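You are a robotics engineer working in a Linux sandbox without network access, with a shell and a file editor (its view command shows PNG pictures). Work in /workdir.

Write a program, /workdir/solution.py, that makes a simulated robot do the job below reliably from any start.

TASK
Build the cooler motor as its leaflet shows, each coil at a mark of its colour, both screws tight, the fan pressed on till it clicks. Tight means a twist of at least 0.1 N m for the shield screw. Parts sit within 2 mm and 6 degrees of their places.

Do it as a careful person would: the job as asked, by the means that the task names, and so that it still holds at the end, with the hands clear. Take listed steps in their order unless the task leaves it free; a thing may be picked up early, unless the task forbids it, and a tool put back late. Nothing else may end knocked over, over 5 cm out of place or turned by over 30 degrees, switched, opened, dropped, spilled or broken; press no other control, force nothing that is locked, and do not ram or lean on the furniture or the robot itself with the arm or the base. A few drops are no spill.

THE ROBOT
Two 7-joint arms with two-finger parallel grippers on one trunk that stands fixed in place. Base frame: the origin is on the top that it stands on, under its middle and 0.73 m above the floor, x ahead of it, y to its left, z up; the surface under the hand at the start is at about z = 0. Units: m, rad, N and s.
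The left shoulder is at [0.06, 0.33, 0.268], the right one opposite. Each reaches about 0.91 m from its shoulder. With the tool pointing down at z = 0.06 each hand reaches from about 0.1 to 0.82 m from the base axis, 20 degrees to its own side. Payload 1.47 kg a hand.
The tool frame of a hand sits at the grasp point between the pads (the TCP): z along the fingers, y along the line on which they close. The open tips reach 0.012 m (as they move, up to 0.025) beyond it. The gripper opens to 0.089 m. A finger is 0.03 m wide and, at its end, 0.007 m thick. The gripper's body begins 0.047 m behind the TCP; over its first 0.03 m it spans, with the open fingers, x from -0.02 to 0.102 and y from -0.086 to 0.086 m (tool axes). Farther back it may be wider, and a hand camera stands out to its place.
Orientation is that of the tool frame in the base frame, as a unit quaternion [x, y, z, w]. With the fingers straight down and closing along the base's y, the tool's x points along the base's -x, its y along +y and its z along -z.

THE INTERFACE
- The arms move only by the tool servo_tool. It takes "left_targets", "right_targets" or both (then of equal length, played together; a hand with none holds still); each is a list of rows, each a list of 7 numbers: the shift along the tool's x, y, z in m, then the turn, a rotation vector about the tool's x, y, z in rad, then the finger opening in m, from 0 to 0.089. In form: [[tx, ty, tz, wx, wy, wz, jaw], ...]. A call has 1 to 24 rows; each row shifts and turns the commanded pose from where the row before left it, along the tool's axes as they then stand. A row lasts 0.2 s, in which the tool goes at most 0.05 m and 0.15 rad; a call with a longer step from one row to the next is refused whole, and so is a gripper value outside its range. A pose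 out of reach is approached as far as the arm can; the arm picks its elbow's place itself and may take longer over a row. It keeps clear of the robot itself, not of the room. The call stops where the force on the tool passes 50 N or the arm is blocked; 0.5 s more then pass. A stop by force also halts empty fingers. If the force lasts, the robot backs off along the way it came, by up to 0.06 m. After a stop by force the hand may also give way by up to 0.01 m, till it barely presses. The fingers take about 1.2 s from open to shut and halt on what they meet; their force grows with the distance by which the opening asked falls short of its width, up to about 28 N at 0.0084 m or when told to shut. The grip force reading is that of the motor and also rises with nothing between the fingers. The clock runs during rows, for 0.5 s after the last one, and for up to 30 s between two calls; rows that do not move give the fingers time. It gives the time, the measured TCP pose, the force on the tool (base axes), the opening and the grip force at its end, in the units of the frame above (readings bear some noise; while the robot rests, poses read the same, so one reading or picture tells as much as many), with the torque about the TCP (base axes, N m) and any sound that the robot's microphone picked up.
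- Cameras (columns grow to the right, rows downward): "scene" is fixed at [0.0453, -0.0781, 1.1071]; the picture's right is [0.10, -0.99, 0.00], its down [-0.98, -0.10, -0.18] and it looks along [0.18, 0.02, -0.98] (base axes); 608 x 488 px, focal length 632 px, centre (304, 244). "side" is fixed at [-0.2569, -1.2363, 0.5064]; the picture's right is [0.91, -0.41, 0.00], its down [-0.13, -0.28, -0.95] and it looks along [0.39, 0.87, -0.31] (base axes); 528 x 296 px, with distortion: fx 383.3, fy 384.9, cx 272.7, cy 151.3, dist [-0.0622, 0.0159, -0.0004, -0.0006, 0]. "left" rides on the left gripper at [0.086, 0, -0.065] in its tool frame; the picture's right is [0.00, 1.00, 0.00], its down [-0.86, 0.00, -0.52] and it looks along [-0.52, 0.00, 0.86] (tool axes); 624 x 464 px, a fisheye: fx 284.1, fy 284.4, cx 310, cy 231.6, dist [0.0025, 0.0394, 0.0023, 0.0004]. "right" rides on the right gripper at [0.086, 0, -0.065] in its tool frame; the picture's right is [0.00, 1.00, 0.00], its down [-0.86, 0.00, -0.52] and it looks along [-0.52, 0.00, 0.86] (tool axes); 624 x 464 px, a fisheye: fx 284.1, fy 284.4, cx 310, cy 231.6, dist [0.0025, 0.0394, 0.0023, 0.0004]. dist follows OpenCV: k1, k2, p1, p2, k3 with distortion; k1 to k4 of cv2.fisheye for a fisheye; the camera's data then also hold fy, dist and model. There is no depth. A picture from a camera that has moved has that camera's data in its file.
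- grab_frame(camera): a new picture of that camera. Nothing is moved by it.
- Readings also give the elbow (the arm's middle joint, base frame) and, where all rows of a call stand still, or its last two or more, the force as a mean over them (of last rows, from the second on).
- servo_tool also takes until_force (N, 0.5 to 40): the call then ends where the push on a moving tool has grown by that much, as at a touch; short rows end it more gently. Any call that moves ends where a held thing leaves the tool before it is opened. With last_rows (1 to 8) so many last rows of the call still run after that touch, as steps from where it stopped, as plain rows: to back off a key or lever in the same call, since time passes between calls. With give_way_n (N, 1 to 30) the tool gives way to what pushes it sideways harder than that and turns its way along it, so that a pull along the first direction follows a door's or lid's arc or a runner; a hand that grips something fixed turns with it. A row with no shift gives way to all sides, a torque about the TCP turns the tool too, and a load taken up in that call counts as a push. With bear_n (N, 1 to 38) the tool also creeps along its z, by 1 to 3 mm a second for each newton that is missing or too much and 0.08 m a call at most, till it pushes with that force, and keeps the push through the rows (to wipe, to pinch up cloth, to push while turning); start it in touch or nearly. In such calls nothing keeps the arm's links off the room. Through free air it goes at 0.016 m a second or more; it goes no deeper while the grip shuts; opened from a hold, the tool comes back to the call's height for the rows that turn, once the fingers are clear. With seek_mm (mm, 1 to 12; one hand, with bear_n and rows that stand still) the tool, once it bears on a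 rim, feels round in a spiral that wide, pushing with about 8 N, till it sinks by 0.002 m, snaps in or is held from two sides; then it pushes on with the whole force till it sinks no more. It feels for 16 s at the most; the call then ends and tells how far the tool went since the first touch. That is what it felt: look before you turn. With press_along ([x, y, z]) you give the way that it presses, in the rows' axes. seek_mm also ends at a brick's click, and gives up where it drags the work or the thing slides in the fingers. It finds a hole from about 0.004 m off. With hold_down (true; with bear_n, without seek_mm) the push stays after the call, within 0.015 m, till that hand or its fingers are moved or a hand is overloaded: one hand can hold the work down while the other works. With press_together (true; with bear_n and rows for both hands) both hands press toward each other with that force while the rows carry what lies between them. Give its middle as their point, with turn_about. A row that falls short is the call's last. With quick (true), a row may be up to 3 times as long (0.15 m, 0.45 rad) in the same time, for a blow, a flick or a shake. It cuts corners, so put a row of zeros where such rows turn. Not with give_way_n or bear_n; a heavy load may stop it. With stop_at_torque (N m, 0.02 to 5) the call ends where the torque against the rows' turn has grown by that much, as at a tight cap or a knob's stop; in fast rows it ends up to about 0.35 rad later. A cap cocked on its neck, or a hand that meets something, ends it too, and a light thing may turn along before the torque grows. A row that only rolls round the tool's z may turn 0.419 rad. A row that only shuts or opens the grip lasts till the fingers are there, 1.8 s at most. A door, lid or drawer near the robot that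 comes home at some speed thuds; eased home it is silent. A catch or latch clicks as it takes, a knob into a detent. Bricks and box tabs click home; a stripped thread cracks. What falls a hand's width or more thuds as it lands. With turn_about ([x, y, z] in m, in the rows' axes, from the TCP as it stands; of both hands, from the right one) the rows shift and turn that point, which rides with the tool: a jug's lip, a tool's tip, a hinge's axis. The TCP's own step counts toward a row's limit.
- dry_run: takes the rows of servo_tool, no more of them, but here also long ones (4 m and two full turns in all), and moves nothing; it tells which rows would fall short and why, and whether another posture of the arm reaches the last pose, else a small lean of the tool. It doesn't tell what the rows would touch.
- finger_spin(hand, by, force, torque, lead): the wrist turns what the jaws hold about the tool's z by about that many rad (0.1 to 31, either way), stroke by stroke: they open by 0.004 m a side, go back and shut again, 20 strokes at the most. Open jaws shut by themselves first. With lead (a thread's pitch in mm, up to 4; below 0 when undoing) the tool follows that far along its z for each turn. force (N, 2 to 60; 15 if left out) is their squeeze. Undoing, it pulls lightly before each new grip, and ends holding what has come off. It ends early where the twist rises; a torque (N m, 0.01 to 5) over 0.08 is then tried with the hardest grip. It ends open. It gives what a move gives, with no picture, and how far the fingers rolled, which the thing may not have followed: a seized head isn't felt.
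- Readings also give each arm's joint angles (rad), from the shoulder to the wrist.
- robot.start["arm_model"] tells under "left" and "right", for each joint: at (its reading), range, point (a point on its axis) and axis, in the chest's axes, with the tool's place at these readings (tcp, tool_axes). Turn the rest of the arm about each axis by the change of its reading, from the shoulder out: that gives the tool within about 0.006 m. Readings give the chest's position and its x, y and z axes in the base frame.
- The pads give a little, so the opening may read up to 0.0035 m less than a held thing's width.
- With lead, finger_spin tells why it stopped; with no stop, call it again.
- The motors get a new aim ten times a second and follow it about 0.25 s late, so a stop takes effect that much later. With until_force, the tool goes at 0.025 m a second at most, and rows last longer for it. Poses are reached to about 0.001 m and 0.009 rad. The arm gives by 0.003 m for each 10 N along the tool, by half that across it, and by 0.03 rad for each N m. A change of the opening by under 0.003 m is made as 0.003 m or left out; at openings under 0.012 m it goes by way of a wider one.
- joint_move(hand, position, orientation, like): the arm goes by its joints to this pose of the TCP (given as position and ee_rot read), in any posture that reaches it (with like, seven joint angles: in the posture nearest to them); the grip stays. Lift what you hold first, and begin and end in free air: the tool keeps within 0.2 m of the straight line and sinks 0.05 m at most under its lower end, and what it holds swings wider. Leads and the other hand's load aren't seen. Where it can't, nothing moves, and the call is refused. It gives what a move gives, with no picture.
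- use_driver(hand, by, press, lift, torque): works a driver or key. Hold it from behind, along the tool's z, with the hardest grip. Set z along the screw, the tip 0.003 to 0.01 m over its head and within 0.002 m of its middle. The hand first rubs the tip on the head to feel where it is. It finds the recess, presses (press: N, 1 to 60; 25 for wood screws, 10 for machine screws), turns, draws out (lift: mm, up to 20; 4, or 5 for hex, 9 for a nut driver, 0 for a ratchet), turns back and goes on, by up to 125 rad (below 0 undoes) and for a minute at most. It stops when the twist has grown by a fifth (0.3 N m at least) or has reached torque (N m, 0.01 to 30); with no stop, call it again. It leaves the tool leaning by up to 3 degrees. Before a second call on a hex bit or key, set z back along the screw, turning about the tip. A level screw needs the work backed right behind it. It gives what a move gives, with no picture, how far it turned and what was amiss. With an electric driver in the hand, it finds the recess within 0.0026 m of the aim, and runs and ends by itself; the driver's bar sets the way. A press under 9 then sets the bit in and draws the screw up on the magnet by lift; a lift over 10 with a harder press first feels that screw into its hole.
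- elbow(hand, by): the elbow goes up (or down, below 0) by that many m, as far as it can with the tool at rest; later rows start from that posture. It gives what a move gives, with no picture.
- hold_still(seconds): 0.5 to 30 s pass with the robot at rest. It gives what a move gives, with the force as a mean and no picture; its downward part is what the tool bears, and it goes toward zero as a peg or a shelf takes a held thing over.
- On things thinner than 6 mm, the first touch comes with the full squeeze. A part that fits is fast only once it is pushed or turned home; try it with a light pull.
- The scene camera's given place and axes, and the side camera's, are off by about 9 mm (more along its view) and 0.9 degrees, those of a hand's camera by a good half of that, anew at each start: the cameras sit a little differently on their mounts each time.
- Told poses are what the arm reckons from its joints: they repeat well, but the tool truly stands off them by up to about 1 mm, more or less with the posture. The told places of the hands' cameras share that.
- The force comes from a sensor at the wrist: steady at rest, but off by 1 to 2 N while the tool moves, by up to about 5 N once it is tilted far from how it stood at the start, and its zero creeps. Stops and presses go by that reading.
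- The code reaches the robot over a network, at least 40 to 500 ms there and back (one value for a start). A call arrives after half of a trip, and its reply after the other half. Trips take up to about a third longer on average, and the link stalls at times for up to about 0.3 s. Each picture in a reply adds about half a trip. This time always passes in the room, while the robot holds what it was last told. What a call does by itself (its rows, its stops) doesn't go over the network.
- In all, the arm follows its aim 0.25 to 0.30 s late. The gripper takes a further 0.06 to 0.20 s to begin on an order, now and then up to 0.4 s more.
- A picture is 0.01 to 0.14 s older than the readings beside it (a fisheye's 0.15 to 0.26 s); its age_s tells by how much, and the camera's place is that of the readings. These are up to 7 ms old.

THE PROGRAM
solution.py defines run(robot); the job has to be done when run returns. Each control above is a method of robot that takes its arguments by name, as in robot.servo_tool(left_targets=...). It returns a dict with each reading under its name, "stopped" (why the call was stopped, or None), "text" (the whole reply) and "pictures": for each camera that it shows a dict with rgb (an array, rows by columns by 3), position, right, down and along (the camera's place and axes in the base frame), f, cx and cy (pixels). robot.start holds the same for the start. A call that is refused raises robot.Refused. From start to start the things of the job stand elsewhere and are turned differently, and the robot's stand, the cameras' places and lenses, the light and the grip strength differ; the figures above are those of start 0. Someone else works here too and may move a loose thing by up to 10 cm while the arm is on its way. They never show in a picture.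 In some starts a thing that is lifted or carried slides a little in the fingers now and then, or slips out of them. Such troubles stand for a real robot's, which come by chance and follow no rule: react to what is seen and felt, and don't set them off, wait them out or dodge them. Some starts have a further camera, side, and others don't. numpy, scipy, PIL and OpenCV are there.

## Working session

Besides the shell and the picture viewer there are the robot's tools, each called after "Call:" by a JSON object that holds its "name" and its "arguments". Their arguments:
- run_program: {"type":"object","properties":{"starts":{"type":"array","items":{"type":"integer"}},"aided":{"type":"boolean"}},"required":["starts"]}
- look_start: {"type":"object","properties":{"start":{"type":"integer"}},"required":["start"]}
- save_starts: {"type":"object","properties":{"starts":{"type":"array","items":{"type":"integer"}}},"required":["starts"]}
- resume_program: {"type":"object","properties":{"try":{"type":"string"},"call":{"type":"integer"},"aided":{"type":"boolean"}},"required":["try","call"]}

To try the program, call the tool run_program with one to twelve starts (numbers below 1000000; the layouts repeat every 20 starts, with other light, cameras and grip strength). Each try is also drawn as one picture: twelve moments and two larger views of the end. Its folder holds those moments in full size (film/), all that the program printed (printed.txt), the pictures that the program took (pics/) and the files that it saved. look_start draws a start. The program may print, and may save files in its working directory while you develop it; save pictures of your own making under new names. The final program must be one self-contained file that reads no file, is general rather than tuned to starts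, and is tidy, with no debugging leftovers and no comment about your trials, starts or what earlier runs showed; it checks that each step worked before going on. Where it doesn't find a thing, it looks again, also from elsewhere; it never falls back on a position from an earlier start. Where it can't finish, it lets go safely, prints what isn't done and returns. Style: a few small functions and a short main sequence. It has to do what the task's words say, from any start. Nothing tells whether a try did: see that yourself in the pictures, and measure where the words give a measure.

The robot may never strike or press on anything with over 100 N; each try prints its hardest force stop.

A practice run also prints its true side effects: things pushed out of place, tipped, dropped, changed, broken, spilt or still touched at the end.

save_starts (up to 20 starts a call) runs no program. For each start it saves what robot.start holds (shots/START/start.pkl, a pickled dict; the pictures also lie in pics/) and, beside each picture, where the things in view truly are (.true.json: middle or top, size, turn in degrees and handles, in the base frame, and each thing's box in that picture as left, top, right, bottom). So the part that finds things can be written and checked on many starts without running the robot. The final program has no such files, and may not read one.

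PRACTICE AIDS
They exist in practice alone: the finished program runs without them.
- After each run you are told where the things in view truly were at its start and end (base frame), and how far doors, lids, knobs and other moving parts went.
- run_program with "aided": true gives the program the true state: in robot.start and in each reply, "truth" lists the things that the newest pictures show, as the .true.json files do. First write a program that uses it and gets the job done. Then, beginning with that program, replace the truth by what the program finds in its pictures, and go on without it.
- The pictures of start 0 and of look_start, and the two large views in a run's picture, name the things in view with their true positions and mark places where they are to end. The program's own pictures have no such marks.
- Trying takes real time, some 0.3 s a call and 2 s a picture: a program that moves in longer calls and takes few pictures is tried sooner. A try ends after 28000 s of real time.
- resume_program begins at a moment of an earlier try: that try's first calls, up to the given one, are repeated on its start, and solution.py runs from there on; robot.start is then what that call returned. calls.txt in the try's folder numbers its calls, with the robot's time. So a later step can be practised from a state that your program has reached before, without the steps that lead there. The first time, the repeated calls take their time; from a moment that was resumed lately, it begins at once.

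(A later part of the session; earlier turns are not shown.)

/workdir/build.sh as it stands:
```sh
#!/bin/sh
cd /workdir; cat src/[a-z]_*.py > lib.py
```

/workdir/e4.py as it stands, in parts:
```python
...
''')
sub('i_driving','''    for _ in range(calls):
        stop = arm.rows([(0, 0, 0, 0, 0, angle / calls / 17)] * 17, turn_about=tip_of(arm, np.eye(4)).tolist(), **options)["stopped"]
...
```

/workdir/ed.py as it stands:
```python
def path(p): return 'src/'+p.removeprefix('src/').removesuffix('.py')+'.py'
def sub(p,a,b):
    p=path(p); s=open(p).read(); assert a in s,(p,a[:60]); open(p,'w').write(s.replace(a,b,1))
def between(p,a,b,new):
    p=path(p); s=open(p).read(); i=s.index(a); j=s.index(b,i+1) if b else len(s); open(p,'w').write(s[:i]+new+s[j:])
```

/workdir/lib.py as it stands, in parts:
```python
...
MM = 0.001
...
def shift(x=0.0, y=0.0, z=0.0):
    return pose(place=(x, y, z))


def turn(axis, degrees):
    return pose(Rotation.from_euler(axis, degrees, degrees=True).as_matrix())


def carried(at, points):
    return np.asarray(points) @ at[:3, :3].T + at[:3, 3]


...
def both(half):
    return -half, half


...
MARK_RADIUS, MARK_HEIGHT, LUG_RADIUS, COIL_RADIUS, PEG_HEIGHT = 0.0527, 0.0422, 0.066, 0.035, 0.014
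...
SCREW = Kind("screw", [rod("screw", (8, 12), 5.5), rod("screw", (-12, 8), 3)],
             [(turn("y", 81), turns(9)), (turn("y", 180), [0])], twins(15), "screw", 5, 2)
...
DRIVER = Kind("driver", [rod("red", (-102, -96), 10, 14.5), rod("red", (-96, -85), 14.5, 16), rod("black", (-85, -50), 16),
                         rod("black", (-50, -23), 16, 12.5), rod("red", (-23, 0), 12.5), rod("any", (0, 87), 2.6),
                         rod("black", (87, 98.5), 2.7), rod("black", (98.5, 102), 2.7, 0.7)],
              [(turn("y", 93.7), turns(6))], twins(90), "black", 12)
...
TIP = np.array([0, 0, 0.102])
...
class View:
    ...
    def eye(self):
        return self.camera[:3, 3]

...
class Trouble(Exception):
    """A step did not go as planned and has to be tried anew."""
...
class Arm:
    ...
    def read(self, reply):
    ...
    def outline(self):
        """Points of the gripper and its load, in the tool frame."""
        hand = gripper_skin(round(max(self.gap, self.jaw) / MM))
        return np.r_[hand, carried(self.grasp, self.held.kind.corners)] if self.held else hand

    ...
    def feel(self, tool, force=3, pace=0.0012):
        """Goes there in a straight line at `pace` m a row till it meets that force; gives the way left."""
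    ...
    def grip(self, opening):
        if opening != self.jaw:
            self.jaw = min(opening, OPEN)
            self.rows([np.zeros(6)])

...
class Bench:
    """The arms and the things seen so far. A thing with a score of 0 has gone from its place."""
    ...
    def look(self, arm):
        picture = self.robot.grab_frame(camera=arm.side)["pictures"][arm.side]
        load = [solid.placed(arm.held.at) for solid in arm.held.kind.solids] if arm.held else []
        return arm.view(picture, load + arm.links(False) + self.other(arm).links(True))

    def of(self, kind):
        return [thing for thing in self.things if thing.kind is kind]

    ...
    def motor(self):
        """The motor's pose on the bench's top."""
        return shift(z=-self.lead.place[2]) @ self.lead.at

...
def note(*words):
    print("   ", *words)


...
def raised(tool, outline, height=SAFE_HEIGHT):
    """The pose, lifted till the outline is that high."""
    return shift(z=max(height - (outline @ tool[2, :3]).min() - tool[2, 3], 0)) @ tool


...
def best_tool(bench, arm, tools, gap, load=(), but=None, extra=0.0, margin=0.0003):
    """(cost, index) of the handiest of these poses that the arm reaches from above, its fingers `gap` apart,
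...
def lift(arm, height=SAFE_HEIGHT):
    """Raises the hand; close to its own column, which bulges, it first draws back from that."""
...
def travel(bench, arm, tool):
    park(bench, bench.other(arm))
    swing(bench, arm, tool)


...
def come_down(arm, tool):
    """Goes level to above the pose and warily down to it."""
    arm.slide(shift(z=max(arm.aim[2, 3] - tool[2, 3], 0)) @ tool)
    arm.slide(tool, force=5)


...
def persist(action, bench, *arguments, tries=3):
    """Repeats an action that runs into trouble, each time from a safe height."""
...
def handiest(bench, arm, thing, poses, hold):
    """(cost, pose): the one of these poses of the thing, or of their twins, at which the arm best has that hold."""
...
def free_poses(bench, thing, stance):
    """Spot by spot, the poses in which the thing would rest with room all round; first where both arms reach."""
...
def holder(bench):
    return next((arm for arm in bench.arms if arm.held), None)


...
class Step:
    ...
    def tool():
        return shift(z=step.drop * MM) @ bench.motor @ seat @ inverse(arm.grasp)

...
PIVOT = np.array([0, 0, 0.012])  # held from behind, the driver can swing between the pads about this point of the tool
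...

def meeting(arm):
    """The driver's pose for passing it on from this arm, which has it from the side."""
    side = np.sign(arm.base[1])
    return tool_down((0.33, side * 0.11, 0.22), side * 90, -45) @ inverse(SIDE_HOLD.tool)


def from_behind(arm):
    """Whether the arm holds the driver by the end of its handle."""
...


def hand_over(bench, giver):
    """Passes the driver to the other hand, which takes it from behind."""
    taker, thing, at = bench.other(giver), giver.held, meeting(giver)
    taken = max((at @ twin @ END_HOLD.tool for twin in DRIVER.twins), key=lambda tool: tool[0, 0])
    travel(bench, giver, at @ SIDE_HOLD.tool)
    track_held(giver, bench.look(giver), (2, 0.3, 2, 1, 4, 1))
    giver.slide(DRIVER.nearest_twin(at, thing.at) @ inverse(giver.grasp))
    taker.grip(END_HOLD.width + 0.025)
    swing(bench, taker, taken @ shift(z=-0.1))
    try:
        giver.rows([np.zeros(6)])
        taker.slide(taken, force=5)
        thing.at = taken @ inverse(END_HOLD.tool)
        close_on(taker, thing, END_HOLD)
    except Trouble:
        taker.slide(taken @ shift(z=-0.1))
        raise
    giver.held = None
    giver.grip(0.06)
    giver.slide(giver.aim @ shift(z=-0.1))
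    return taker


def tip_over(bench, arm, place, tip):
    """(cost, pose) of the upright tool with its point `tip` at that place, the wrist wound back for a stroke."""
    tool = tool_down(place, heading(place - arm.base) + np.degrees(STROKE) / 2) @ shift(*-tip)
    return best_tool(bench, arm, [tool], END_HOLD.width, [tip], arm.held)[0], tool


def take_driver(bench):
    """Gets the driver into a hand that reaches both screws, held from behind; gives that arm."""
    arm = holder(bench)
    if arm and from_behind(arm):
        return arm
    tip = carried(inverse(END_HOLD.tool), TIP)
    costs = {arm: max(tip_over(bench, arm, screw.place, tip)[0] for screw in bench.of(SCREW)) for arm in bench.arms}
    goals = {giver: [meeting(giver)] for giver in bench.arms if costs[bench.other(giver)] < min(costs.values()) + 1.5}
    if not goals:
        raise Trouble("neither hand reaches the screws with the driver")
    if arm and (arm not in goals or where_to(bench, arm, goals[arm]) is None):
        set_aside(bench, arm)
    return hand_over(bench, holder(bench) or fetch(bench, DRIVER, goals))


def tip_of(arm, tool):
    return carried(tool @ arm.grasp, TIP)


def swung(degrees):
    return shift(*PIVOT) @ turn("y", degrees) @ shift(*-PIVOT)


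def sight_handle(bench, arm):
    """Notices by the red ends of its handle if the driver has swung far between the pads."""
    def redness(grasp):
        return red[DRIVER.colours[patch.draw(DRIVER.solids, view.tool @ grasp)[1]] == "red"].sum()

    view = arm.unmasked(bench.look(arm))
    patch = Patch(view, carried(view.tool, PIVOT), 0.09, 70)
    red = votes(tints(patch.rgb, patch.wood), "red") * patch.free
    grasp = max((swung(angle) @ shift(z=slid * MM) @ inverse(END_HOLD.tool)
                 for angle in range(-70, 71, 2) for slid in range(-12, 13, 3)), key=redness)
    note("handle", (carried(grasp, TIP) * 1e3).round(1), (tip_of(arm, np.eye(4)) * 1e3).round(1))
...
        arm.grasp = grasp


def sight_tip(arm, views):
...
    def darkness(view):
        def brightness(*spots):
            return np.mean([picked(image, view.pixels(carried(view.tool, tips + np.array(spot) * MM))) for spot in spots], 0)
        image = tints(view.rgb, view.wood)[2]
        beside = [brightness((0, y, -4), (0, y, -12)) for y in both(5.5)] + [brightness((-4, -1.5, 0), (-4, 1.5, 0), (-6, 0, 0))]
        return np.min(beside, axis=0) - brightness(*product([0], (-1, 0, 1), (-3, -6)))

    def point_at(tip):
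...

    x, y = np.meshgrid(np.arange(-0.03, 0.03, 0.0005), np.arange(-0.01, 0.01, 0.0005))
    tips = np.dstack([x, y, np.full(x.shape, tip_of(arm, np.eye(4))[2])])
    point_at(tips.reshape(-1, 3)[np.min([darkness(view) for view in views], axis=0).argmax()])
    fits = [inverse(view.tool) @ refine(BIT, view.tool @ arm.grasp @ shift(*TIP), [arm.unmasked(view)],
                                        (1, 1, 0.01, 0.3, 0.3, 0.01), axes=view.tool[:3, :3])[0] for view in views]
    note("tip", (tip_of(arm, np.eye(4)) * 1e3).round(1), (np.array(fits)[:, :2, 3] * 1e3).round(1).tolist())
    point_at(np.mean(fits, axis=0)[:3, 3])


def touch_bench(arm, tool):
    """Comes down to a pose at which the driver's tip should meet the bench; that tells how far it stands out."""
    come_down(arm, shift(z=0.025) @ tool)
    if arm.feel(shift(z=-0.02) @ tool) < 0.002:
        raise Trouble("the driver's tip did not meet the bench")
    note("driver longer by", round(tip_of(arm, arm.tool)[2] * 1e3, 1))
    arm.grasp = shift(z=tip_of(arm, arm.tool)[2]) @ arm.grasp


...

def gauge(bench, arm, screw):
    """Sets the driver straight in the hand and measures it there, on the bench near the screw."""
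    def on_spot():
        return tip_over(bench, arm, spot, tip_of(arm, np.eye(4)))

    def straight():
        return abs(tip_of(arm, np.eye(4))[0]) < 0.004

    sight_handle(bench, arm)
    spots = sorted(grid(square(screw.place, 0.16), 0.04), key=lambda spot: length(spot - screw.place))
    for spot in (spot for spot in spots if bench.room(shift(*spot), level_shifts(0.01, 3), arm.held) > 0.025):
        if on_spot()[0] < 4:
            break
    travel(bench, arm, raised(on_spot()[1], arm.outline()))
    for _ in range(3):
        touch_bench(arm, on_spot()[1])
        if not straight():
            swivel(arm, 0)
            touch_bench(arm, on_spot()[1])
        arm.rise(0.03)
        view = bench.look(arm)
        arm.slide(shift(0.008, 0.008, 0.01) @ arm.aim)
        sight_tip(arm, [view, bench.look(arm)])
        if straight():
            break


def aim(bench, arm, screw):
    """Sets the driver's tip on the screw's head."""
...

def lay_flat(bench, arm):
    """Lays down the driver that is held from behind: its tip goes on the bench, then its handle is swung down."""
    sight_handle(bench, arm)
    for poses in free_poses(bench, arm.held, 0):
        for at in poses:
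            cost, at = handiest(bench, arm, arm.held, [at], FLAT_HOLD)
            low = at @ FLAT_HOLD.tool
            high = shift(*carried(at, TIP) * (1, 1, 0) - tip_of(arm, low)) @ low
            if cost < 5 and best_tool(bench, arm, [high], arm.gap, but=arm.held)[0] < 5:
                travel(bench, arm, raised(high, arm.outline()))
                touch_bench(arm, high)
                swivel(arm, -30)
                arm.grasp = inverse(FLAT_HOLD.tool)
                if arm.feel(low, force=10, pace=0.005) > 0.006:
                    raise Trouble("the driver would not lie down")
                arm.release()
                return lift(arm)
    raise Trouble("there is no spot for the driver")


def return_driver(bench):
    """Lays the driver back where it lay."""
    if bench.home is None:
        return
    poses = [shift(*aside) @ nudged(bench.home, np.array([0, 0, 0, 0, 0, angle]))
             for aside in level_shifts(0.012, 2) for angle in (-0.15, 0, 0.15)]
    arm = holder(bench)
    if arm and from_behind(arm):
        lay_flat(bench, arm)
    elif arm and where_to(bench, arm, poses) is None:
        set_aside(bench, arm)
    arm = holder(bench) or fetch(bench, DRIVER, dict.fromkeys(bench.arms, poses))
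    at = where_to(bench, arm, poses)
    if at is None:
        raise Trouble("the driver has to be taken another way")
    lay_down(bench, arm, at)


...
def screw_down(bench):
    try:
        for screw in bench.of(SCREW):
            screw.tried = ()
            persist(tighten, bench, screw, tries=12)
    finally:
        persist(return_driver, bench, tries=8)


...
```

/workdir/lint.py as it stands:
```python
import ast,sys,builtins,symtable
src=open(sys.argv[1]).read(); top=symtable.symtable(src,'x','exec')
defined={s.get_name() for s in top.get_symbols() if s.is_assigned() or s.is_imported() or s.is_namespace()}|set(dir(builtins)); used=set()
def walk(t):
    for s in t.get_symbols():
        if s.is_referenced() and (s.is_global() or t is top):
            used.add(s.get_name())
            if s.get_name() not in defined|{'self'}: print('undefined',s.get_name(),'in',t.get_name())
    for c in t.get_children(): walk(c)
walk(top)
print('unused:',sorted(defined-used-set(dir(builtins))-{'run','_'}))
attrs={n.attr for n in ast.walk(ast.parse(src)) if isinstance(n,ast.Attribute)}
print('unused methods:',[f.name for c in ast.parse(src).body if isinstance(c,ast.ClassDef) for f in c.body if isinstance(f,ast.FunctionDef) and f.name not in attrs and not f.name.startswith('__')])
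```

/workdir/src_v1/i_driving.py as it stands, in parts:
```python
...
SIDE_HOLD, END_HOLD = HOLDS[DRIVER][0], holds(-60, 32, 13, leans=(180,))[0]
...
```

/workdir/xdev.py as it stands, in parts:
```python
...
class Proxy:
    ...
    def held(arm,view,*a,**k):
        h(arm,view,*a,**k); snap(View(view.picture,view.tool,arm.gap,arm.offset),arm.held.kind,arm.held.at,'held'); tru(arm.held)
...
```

```bash
cd /workdir && sed -n '/^ 239 !!/,$p' runs/042_start13/log.txt | grep -v "true-est" | tr -s ' ' | cut -c1-130 | head -20
python - <<'E'
from ed import sub, between
old=open('src_v1/i_driving.py').read()
part=lambda a,b: old[old.index(a):old.index(b)]
between('i_driving','def meeting','def from_behind',part('def meeting','def from_behind'))
between('i_driving','def hand_over','def tip_over',part('def hand_over','def tip_over'))
s=open('src/i_driving.py').read()
take=s[s.index('def take_driver'):s.index('def tip_of')]
s=s.replace(take,''); open('src/i_driving.py','w').write(s)
between('i_driving','def swung','def sight_handle','''def is_straight(arm):
    """Whether the driver is enough in line with the fingers not to swing farther when it is pressed on."""
    return abs(tip_of(arm, np.eye(4))[0]) < 0.008


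''')
sub('i_driving','''    grasp = max((swung(angle) @ shift(z=slid * MM) @ inverse(END_HOLD.tool)
''','''    grasp = max((shift(*PIVOT) @ turn("y", angle) @ shift(*(0, 0, slid * MM) - PIVOT) @ inverse(END_HOLD.tool)
''')
between('i_driving','def touch_bench','def aim',part('def gauge','def aim'))
sub('i_driving','''    sight_tip(arm, [view, bench.look(arm)])
''','''    sight_tip(arm, [view, bench.look(arm)])
    if not is_straight(arm):
        raise Trouble("the driver has swung between the pads")
''')
between('i_driving','def lay_flat','def return_driver','')
take=take.replace('''held from behind; gives that arm."""
    arm = holder(bench)
    if arm and from_behind(arm):
        return arm
''','''held straight from behind; gives that arm."""
    arm = holder(bench)
    if arm and from_behind(arm):
        sight_handle(bench, arm)
        if is_straight(arm):
            return arm
        arm = hand_back(bench, arm)
''')
sub('i_driving','def sight_tip','''def lay_flat(bench, arm):
    """Lays down the driver that is held from behind: with its tip aslant on the bench, it swings between the pads."""
    for poses in free_poses(bench, arm.held, 0):
        for at in poses:
            cost, at = handiest(bench, arm, arm.held, [at], FLAT_HOLD)
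            low = at @ FLAT_HOLD.tool
            high = low @ turn("y", -45)
            high = shift(*carried(at, TIP) + (0, 0, 0.012) - tip_of(arm, high)) @ high
            if cost + best_tool(bench, arm, [high], arm.gap, but=arm.held)[0] < 8:
                travel(bench, arm, raised(high, arm.outline()))
                come_down(arm, high)
                if arm.feel(low, force=20, pace=0.005) > 0.008:
                    raise Trouble("the driver would not lie down")
                arm.held.at, arm.held = at, None
                arm.grip(FLAT_HOLD.opening)
                return lift(arm)
    raise Trouble("there is no spot for the driver")


def hand_back(bench, arm):
    """Gets the driver out of the hand that has it from behind: into the other, which is given, or else on the bench."""
    try:
        return hand_over(bench, arm)
    except Trouble:
        if not arm.held:
            raise
    sight_handle(bench, arm)
    return lay_flat(bench, arm)


'''+take+'def sight_tip')
sub('i_driving','''        lay_flat(bench, arm)
    elif arm and where_to''','''        sight_handle(bench, arm)
        arm = hand_back(bench, arm)
    if arm and where_to''')
sub('z_main','persist(tighten, bench, screw, tries=12)','persist(tighten, bench, screw, tries=16)')
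E
cat > x_exp2.py <<'E'

MAXT=10
def real_run(robot):
    bench=Bench(robot); persist(survey,bench)
    for s,y in zip(bench.of(SCREW),both(LUG_RADIUS)): s.real=s.at; s.at=bench.motor@shift(0,y,0.048)
    screw=bench.of(SCREW)[0]
    def ready(bench):
        arm=take_driver(bench); gauge(bench,arm,screw); return arm
    for lean,drop in ((-40,0.012),(-40,0.045),(0,0)):
        arm=persist(ready,bench,tries=4); note('GAUGED',(tip_of(arm,np.eye(4))*1e3).round(1))
        if lean:
            t=arm.aim@turn('y',lean); t=shift(*tip_of(arm,arm.aim)-tip_of(arm,t))@t
            if not np.isfinite(best_tool(bench,arm,[t],arm.gap,but=arm.held,margin=0.028)[0]):
                at=next(p for ps in free_poses(bench,arm.held,0) for p in ps for c,p in [handiest(bench,arm,arm.held,[p],FLAT_HOLD)] if c<4)
                t=at@FLAT_HOLD.tool@turn('y',lean); t=shift(*carried(at,TIP)+(0,0,0.04)-tip_of(arm,t))@t
            travel(bench,arm,raised(t,arm.outline())); come_down(arm,t); arm.feel(shift(z=-0.06)@t); arm.feel(shift(z=-drop)@arm.aim,force=20,pace=0.003); note('push',arm.push); lift(arm)
    persist(lambda b:holder(b) and lay_flat(b,holder(b)),bench); note('FLAT')
    for s in bench.of(SCREW): s.at=s.real
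    persist(return_driver,bench,tries=4)
    d=bench.of(DRIVER)[0]; note('home',bench.home[:3,3],d.place); persist(clear_away,bench)
E
./build.sh && cat lib.py xdev.py x_exp2.py > solution.py && python -c "import solution" && python lint.py 2>&1 | tail -5
```

```text
 239 !! the driver would not lie down; trying again
 240 handle [-97.7 0. 137. ] [-162. 0. 11.6]
 245 . servo_tool r ["stopped in row 11 (right hand): the force on the tool changed by as much as was asked; the commanded pose no
 245 driver longer by 14.2
 248 . servo_tool r ["stopped in row 7 (right hand): the force on the tool changed by as much as was asked; the commanded pose now
 250 move driver 4.6 ('right', 2.5)
 253 confirm driver 0.64 [ 0.5 10. -3.7 0. 0.4 1.2]
 256 confirm driver 0.69 [-3.1 -0.3 -0. -0. 0. -2.1]
 259 gap 24.9 27.5
 262 held driver [-0.6 0.1 0.7 -0.6 -1.4 -0.2]
 265 . servo_tool r ["stopped in row 12 (right hand): the force on the tool changed by as much as was asked; the commanded pose no
 267 home [ 0.3082 -0.558 0.0127] [ 0.3202 -0.546 0.0127]
Traceback (most recent call last):
  File "/workdir/lint.py", line 2, in <module>
    src=open(sys.argv[1]).read(); top=symtable.symtable(src,'x','exec')
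             ~~~~~~~~^^^
IndexError: list index out of range
```

Call:
{"name": "run_program", "arguments": {"starts": [3,13], "aided": true}}

```text
start 3: the program ran to its end; ended at 413 s after 157 calls; force stops 0; side effects: none; picture: runs/043_start3/film.png
truly, at the start (base frame, m): blued spring washer middle [0.19, -0.122, 0.015], turned -90.0 degrees; sealed motor bearing middle [0.19, -0.177, 0.018], turned -90.0 degrees; red pole coil middle [0.088, 0.084, 0.02], turned -121.0 degrees; yellow pole coil middle [0.216, 0.12, 0.02], turned 21.0 degrees; red pole coil middle [0.137, 0.233, 0.02], turned 73.0 degrees; yellow pole coil middle [0.241, 0.186, 0.02], turned 11.0 degrees; red pole coil middle [0.234, 0.249, 0.02], turned 37.0 degrees; yellow pole coil middle [0.337, 0.377, 0.02], turned -42.0 degrees; red pole coil middle [0.159, 0.482, 0.02], turned 109.0 degrees; yellow pole coil middle [0.338, 0.48, 0.02], turned -16.0 degrees; cage rotor middle [0.185, 0.028, 0.042], turned -71.0 degrees; brass rotor spacer middle [0.095, -0.035, 0.005], turned -166.0 degrees; sealed motor bearing middle [0.19, -0.233, 0.018], turned -90.0 degrees; upper motor shield middle [0.356, 0.228, 0.013], turned 93.0 degrees; black water slinger middle [0.093, -0.103, 0.003], turned 15.0 degrees; shield screw middle [0.352, -0.121, 0.004], turned -46.0 degrees
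truly, at the end (base frame, m): blued spring washer middle [0.19, -0.122, 0.015], turned -90.0 degrees; sealed motor bearing middle [0.19, -0.177, 0.018], turned -90.0 degrees; red pole coil middle [0.088, 0.084, 0.02], turned -121.0 degrees; yellow pole coil middle [0.216, 0.12, 0.02], turned 21.0 degrees; red pole coil middle [0.137, 0.233, 0.02], turned 73.0 degrees; yellow pole coil middle [0.241, 0.186, 0.02], turned 11.0 degrees; red pole coil middle [0.234, 0.249, 0.02], turned 37.0 degrees; yellow pole coil middle [0.337, 0.377, 0.02], turned -42.0 degrees; red pole coil middle [0.159, 0.482, 0.02], turned 109.0 degrees; yellow pole coil middle [0.338, 0.48, 0.02], turned -16.0 degrees; cage rotor middle [0.185, 0.028, 0.042], turned -71.0 degrees; brass rotor spacer middle [0.095, -0.035, 0.005], turned -166.0 degrees; sealed motor bearing middle [0.19, -0.233, 0.018], turned -90.0 degrees; upper motor shield middle [0.356, 0.228, 0.013], turned 93.0 degrees; black water slinger middle [0.093, -0.103, 0.003], turned 15.0 degrees; shield screw middle [0.353, -0.121, 0.004], turned 12.0 degrees
calls 157 t 412.9 real 609

start 13: the program ran to its end; ended at 503 s after 219 calls; force stops 0; side effects: none; picture: runs/043_start13/film.png
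truly, at the start (base frame, m): blued spring washer middle [0.24, -0.472, 0.015], turned -90.0 degrees; sealed motor bearing middle [0.24, -0.527, 0.018], turned -90.0 degrees; red pole coil middle [0.17, -0.189, 0.02], turned 124.0 degrees; yellow pole coil middle [0.313, -0.15, 0.02], turned -6.0 degrees; red pole coil middle [0.245, -0.195, 0.02], turned 0.0 degrees; yellow pole coil middle [0.316, -0.105, 0.02], turned -1.0 degrees; red pole coil middle [0.354, 0.019, 0.02], turned -2.0 degrees; yellow pole coil middle [0.256, -0.089, 0.02], turned 37.0 degrees; red pole coil middle [0.063, -0.105, 0.02], turned -104.0 degrees; yellow pole coil middle [0.207, 0.081, 0.02], turned 175.0 degrees; cage rotor middle [0.153, -0.587, 0.042], turned 118.0 degrees; brass rotor spacer middle [0.211, -0.092, 0.005], turned -95.0 degrees; sealed motor bearing middle [0.24, -0.583, 0.018], turned -90.0 degrees; upper motor shield middle [0.435, -0.125, 0.013], turned -10.0 degrees; black water slinger middle [0.259, -0.336, 0.003], turned 55.0 degrees; shield screw middle [0.296, -0.396, 0.004], turned 50.0 degrees
truly, at the end (base frame, m): blued spring washer middle [0.24, -0.472, 0.015], turned -90.0 degrees; sealed motor bearing middle [0.24, -0.527, 0.018], turned -90.0 degrees; red pole coil middle [0.17, -0.189, 0.02], turned 124.0 degrees; yellow pole coil middle [0.313, -0.15, 0.02], turned -6.0 degrees; red pole coil middle [0.245, -0.195, 0.02], turned 0.0 degrees; yellow pole coil middle [0.316, -0.105, 0.02], turned -1.0 degrees; red pole coil middle [0.354, 0.019, 0.02], turned -2.0 degrees; yellow pole coil middle [0.256, -0.089, 0.02], turned 37.0 degrees; red pole coil middle [0.063, -0.105, 0.02], turned -104.0 degrees; yellow pole coil middle [0.207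, 0.081, 0.02], turned 175.0 degrees; cage rotor middle [0.153, -0.587, 0.042], turned 118.0 degrees; brass rotor spacer middle [0.211, -0.092, 0.005], turned -95.0 degrees; sealed motor bearing middle [0.24, -0.583, 0.018], turned -90.0 degrees; upper motor shield middle [0.435, -0.125, 0.013], turned -10.0 degrees; black water slinger middle [0.259, -0.336, 0.003], turned 55.0 degrees; shield screw middle [0.296, -0.396, 0.004], turned 50.0 degrees
calls 219 t 503.3 real 722
```

```bash
cd /workdir && cp final_v1.py solution.py; for s in 3 13; do echo == $s; sed -n '/move driver/,$p' runs/043_start$s/log.txt | grep -v "true-est\|force on the tool changed\|confirm" | tr -s ' ' | cut -c1-130 | head -42; done
```

```text
== 3
 63 move driver 5.1 ('left', 2.5)
 73 gap 28.1 27.5
 76 held driver [-1.2 -0.1 1.9 1.1 -0.1 -0. ]
 82 gap 29.2 32.0
 89 driver longer by 3.8
 93 tip [ -2. -1. 177.1] [[-2.4, -1.6], [-2.4, -1.6]]
 93 GAUGED [ -2.4 -1.6 177.1]
 101 push -0.9
 103 handle [ -5.7 0. 176.5] [ -2.4 -1.6 177.1]
 107 driver longer by -0.2
 111 tip [ -2. -1.5 176.9] [[-2.3, -1.5], [-2.2, -1.5]]
 111 GAUGED [ -2.2 -1.5 176.9]
 119 push -0.4
 121 handle [ -5.7 0. 176.5] [ -2.2 -1.5 176.9]
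 125 driver longer by 0.3
 129 tip [ -1.5 -0.5 177.2] [[-2.1, -1.4], [-2.0, -1.4]]
 129 GAUGED [ -2. -1.4 177.2]
 137 FLAT
 138 move driver 5.0 ('left', 2.5)
 148 gap 25.5 27.5
 151 held driver [-0.7 -0.3 1.2 -1.2 -1.2 -0.3]
 156 home [ 0.2819 -0.2261 0.0127] [ 0.2939 -0.2141 0.0127]
== 13
 63 move driver inf None
 63 move driver 4.0 ('right', 2.5)
 63 move driver 4.3 ('left', 2.5)
 63 move driver 4.0 ('right', 2.5)
 73 gap 28.3 27.5
 76 held driver [-0.4 0.6 3.2 -0.4 2.5 -0.5]
 81 move driver 4.5 ('left', 2.5)
 91 gap 27.6 27.5
 94 held driver [-2.6 0.7 2.7 -0.2 -3.4 -0.8]
 100 gap 30.4 32.0
 107 driver longer by 3.1
 111 tip [ -1. -4. 177.2] [[-1.5, -4.5], [-1.6, -4.6]]
 111 GAUGED [ -1.6 -4.6 177.2]
 118 push 2.9
 120 handle [-22.9 0. 175. ] [ -1.6 -4.6 177.2]
 123 held driver [-1.3 -0.5 2.8 0.3 3. -0. ]
 129 gap 27.2 27.5
 134 held driver [-0.7 0.5 -0. -0.8 -0.2 0.3]
 140 gap 29.3 32.0
 147 driver longer by -1.1
 151 tip [ -3. 0.5 172.7] [[-3.3, -0.1], [-3.7, -0.2]]
 151 GAUGED [ -3.5 -0.2 172.7]
 158 push 3.0
 161 handle [-59.4 0. 159.1] [ -3.5 -0.2 172.7]
 164 held driver [-0.7 -0.2 1.6 0.6 0.7 -0. ]
 170 gap 27.2 27.5
 175 held driver [-2.9 0.9 1.9 -0.1 -2.5 -0.5]
 181 gap 30.0 32.0
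 188 driver longer by 2.8
 192 tip [ -1. -3. 176.7] [[-1.2, -3.4], [-1.5, -3.6]]
 192 GAUGED [ -1.4 -3.5 176.7]
 200 FLAT
 201 move driver 4.7 ('right', 2.5)
 210 gap 24.9 27.5
 213 held driver [-0.9 0.6 1.8 -0.9 -3.5 -0.7]
 218 home [ 0.3085 -0.5582 0.0127] [ 0.3205 -0.5462 0.0127]
```

View /workdir/runs/043_start3/film.png

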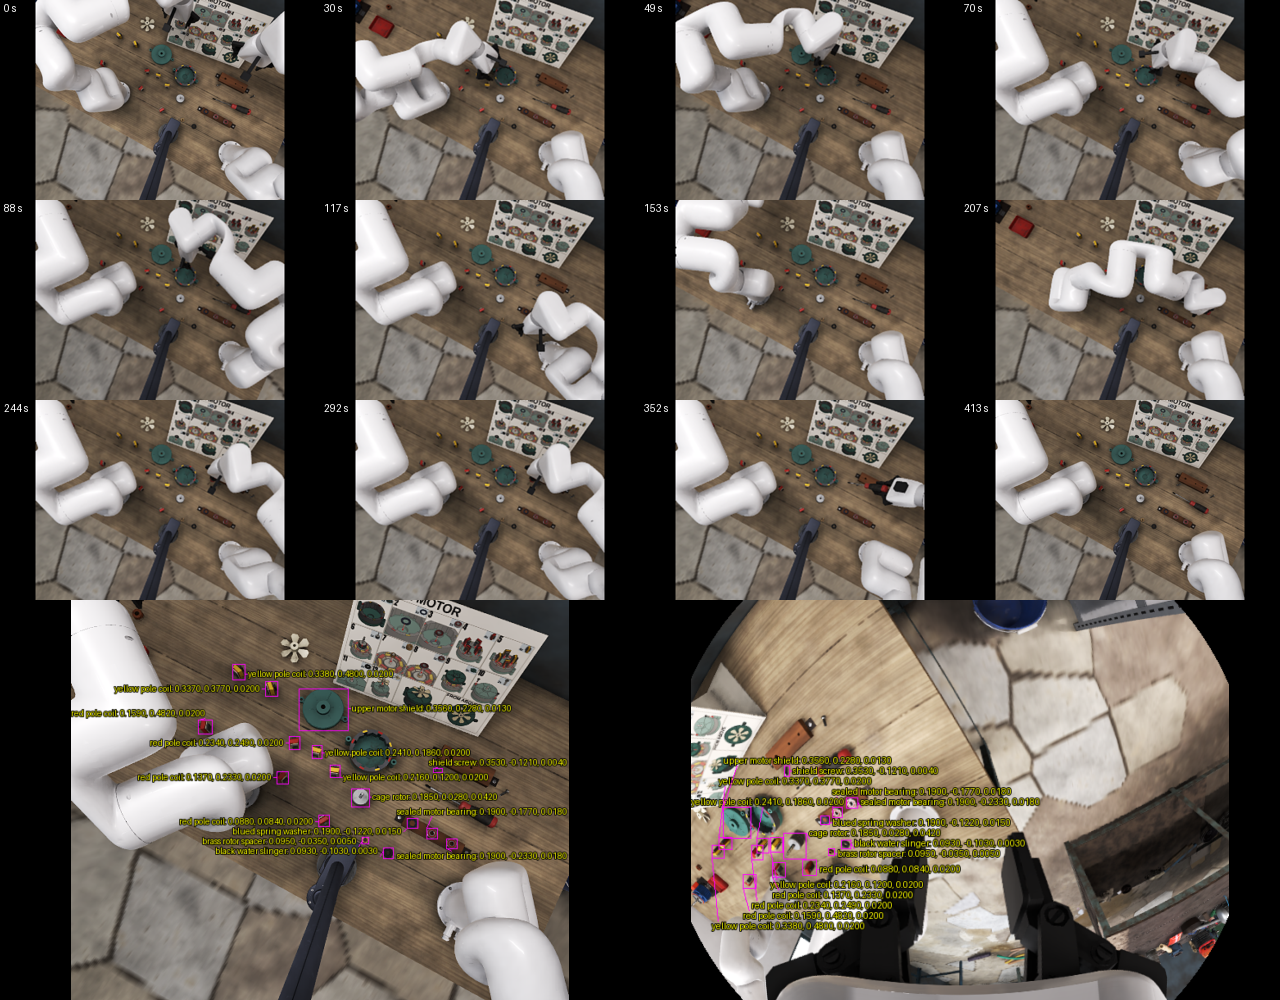

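```bash
cd /workdir && ./build.sh && python final.py 2>&1 | head -30 && wc -l solution.py && awk 'length>130' solution.py | wc -l && cp solution.py final_v2.py && diff <(cat final_v1.py) solution.py | head -300
```

```text
unused: []
unused methods: []
2093 lines; longest 130 
2092 solution.py
0
1015c1015,1016
<         hiding = self.near(lead.place, reach, lead)
---
>         held = [arm.held for arm in self.arms]  # each view has a held thing masked where it then was
>         hiding = [thing for thing in self.near(lead.place, reach, lead) if thing not in held]
1689c1690
<     """Brings the held part over its seat, lowers it in and lets go."""
---
>     """Brings the held part over its seat and lowers it in."""
1703,1708c1704
<     hold, arm.clicked, stuck = arm.hold(), False, False
<     with suppress(Trouble):  # if the part slips out now, touch will tell whether it is in
<         stuck = not lower_in(arm, tool(), step)
<         if step.kind is SHIELD and not stuck:
<             arm.feel(tool(), force=6)  # nothing but the screws will centre it
<     if stuck:
---
>     if not lower_in(arm, tool(), step):
1713c1709,1711
<     if 0.0015 < apart(arm.tool, tool()) and step.kind not in (SHIELD, SCREW):
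---
>     if step.kind is SHIELD:
>         arm.feel(tool(), force=6)  # nothing but the screws will centre it
>     elif step.kind is not SCREW and apart(arm.tool, tool()) > 0.0015:
1715,1718d1712
<     thing.at, thing.fitted, thing.score = bench.motor @ seat, True, 1.0
<     bench.unchecked = arm, thing, hold
<     arm.held = None
<     arm.grip(hold.opening)
1765a1760
>     thing.score /= 2  # should this fail again and again, the part has to be looked for
1775c1770
<     """Puts a part into one of its seats."""
---
>     """Puts a part into one of its seats and lets go."""
1784c1779,1789
<     insert(bench, arm, step, inverse(bench.motor) @ shift(z=-step.drop * MM) @ goal)
---
>     thing, hold, seat = arm.held, arm.hold(), inverse(bench.motor) @ shift(z=-step.drop * MM) @ goal
>     arm.clicked = False
>     try:
>         insert(bench, arm, step, seat)
>     except Trouble as trouble:
>         if thing.score or apart(thing.at, bench.motor @ seat) > 0.03:
>             raise
>         print(f"{trouble} over its seat; feeling whether it is in")
>     thing.at, thing.fitted, thing.score = bench.motor @ seat, True, 1.0
>     bench.unchecked, arm.held = (arm, thing, hold), None
>     arm.grip(hold.opening)
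1798c1803
<     if not sits and proud > -0.0025:
---
>     if not sits and proud > -0.0025 and thing.score > SURE:
1809c1814,1815
< SIDE_HOLD, END_HOLD = HOLDS[DRIVER][0], holds(-60, 32, 13, leans=(180,))[0]
---
> SIDE_HOLD, (END_HOLD, FLAT_HOLD) = HOLDS[DRIVER][0], holds(-60, 32, 13, leans=(180, -90))
> PIVOT = np.array([0, 0, 0.012])  # held from behind, the driver can swing between the pads about this point of the tool
1821,1822c1827,1828
<     """Whether the arm holds the driver along its fingers."""
<     return arm.grasp[2, 2] > 0.7
---
>     """Whether the arm holds the driver by the end of its handle."""
>     return carried(inverse(arm.grasp), PIVOT)[2] < -0.037
1856a1863,1915
> def tip_of(arm, tool):
>     return carried(tool @ arm.grasp, TIP)
> 
> 
> def is_straight(arm):
>     """Whether the driver is enough in line with the fingers not to swing farther when it is pressed on."""
>     return abs(tip_of(arm, np.eye(4))[0]) < 0.008
> 
> 
> def sight_handle(bench, arm):
>     """Notices by the red ends of its handle if the driver has swung far between the pads."""
>     def redness(grasp):
>         return red[DRIVER.colours[patch.draw(DRIVER.solids, view.tool @ grasp)[1]] == "red"].sum()
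> 
>     view = arm.unmasked(bench.look(arm))
>     patch = Patch(view, carried(view.tool, PIVOT), 0.09, 70)
>     red = votes(tints(patch.rgb, patch.wood), "red") * patch.free
>     grasp = max((shift(*PIVOT) @ turn("y", angle) @ shift(*(0, 0, slid * MM) - PIVOT) @ inverse(END_HOLD.tool)
>                  for angle in range(-70, 71, 2) for slid in range(-12, 13, 3)), key=redness)
>     if length(carried(grasp, TIP) - tip_of(arm, np.eye(4))) > 0.018:
>         arm.grasp = grasp
> 
> 
> def lay_flat(bench, arm):
>     """Lays down the driver that is held from behind: with its tip aslant on the bench, it swings between the pads."""
>     for poses in free_poses(bench, arm.held, 0):
>         for at in poses:
>             cost, at = handiest(bench, arm, arm.held, [at], FLAT_HOLD)
>             low = at @ FLAT_HOLD.tool
>             high = low @ turn("y", -45)
>             high = shift(*carried(at, TIP) + (0, 0, 0.012) - tip_of(arm, high)) @ high
>             if cost + best_tool(bench, arm, [high], arm.gap, but=arm.held)[0] < 8:
>                 travel(bench, arm, raised(high, arm.outline()))
>                 come_down(arm, high)
>                 if arm.feel(low, force=20, pace=0.005) > 0.008:
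>                     raise Trouble("the driver would not lie down")
>                 arm.held.at, arm.held = at, None
>                 arm.grip(FLAT_HOLD.opening)
>                 return lift(arm)
>     raise Trouble("there is no spot for the driver")
> 
> 
> def hand_back(bench, arm):
>     """Gets the driver out of the hand that has it from behind: into the other, which is given, or else on the bench."""
>     try:
>         return hand_over(bench, arm)
>     except Trouble:
>         if not arm.held:
>             raise
>     sight_handle(bench, arm)
>     return lay_flat(bench, arm)
> 
> 
1858c1917
<     """Gets the driver into a hand that reaches both screws, held from behind; gives that arm."""
---
>     """Gets the driver into a hand that reaches both screws, held straight from behind; gives that arm."""
1861c1920,1923
<         return arm
---
>         sight_handle(bench, arm)
>         if is_straight(arm):
>             return arm
>         arm = hand_back(bench, arm)
1872,1875d1933
< def tip_of(arm, tool):
<     return carried(tool @ arm.grasp, TIP)
< 
< 
1877c1935
<     """Finds the driver's dark tip in pictures with different backgrounds: it swings between the pads as it works."""
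---
>     """Finds the driver's dark tip in pictures with different backgrounds."""
1886c1944
<         arm.grasp = pose(Rotation.align_vectors([tip - (0, 0, 0.012)], [(0, 0, 1)])[0].as_matrix(), tip) @ shift(*-TIP)
---
>         arm.grasp = pose(Rotation.align_vectors([tip - PIVOT], [(0, 0, 1)])[0].as_matrix(), tip) @ shift(*-TIP)
1911a1970,1971
>     if not is_straight(arm):
>         raise Trouble("the driver has swung between the pads")
1956d2015
<     screw.tried += (arm.tool,)
1960c2019
<         if not arm.halted:
---
>         if not arm.halted or before < level - 0.003:
1961a2021
>         screw.tried += (start,)
1983c2043,2044
<         arm = hand_over(bench, arm)
---
>         sight_handle(bench, arm)
>         arm = hand_back(bench, arm)
2006c2067
<             persist(tighten, bench, screw, tries=12)
---
>             persist(tighten, bench, screw, tries=16)
```

```bash
cd /workdir; ls
```

```text
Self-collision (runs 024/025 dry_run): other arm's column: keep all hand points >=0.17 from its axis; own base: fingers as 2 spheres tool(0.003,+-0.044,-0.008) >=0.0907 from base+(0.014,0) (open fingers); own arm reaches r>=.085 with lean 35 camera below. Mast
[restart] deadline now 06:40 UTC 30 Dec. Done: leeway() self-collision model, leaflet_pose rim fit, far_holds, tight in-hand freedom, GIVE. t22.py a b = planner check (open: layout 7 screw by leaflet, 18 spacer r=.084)
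build.sh
cache_020_start13.pkl
cache_020_start16.pkl
cache_020_start2.pkl
cache_020_start3.pkl
cache_021_start0.pkl
cam.py
dev.py
dry_all.pkl
dry_pts.pkl
dry_pts2.pkl
dry_pts3.pkl
dry_pts4.pkl
e1.py
e10.py
e11.py
e12.py
e2.py
e3.py
e4.py
e5.py
e6.py
e7.py
e8.py
e9.py
e_1.py
e_2.py
e_3.py
e_4.py
e_5.py
ed.py
final.py
final_v1.py
final_v2.py
lg.py
lib.py
lib_039.py
lint.py
log.txt
mc1.out
mc1.py
mc1.txt
mk.sh
mont.py
o1.txt
o2.txt
off.pkl
old_e_arm.py
p1.py
p2.py
p3.py
pics
pm.py
re41.py
rotor_cases.pkl
runs
screws.pkl
shots
solution.py
src
src_v1
start0
t1.py
t10.py
t100.py
t101.py
t11.py
t12.py
t13.py
t14.py
t15.py
t16.py
t17.py
t18.py
t19.py
t2.py
t20.py
t21.py
t22.py
t23.py
t24.py
t25.py
t26.py
t27.py
t28.py
t29.py
t3.py
t30.py
t31.py
t32.py
t33.py
t34.py
t35.py
t36.py
t37.py
t38.py
t39.py
t4.py
t40.py
t41.py
t42.py
t43.py
t44.py
t45.py
t46.py
t47.py
t48.py
t49.py
t5.py
t50.py
t51.py
t52.py
t53.py
t54.py
t55.py
t56.py
t57.py
t58.py
t59.py
t6.py
t60.py
t61.py
t62.py
t63.py
t64.py
t65.py
t66.py
t67.py
t68.py
t69.py
t7.py
t70.py
t71.py
t72.py
t73.py
t74.py
t75.py
t76.py
t77.py
t78.py
t79.py
t8.py
t80.py
t80b.py
t81.py
t82.py
t83.py
t84.py
t85.py
t86.py
t9.py
t90.py
t91.py
t92.py
t93.py
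t94.py
t95.py
t96.py
t97.py
t98.py
t98b.py
t99.py
tints.pkl
tints2.pkl
tl.py
top.txt
v
watch.sh
x1.py
x2.py
x_collect.py
x_drive.py
x_exp.py
x_exp2.py
x_map.py
x_probe.py
x_probe2.py
x_probe3.py
xdev.py
xlib.py
```

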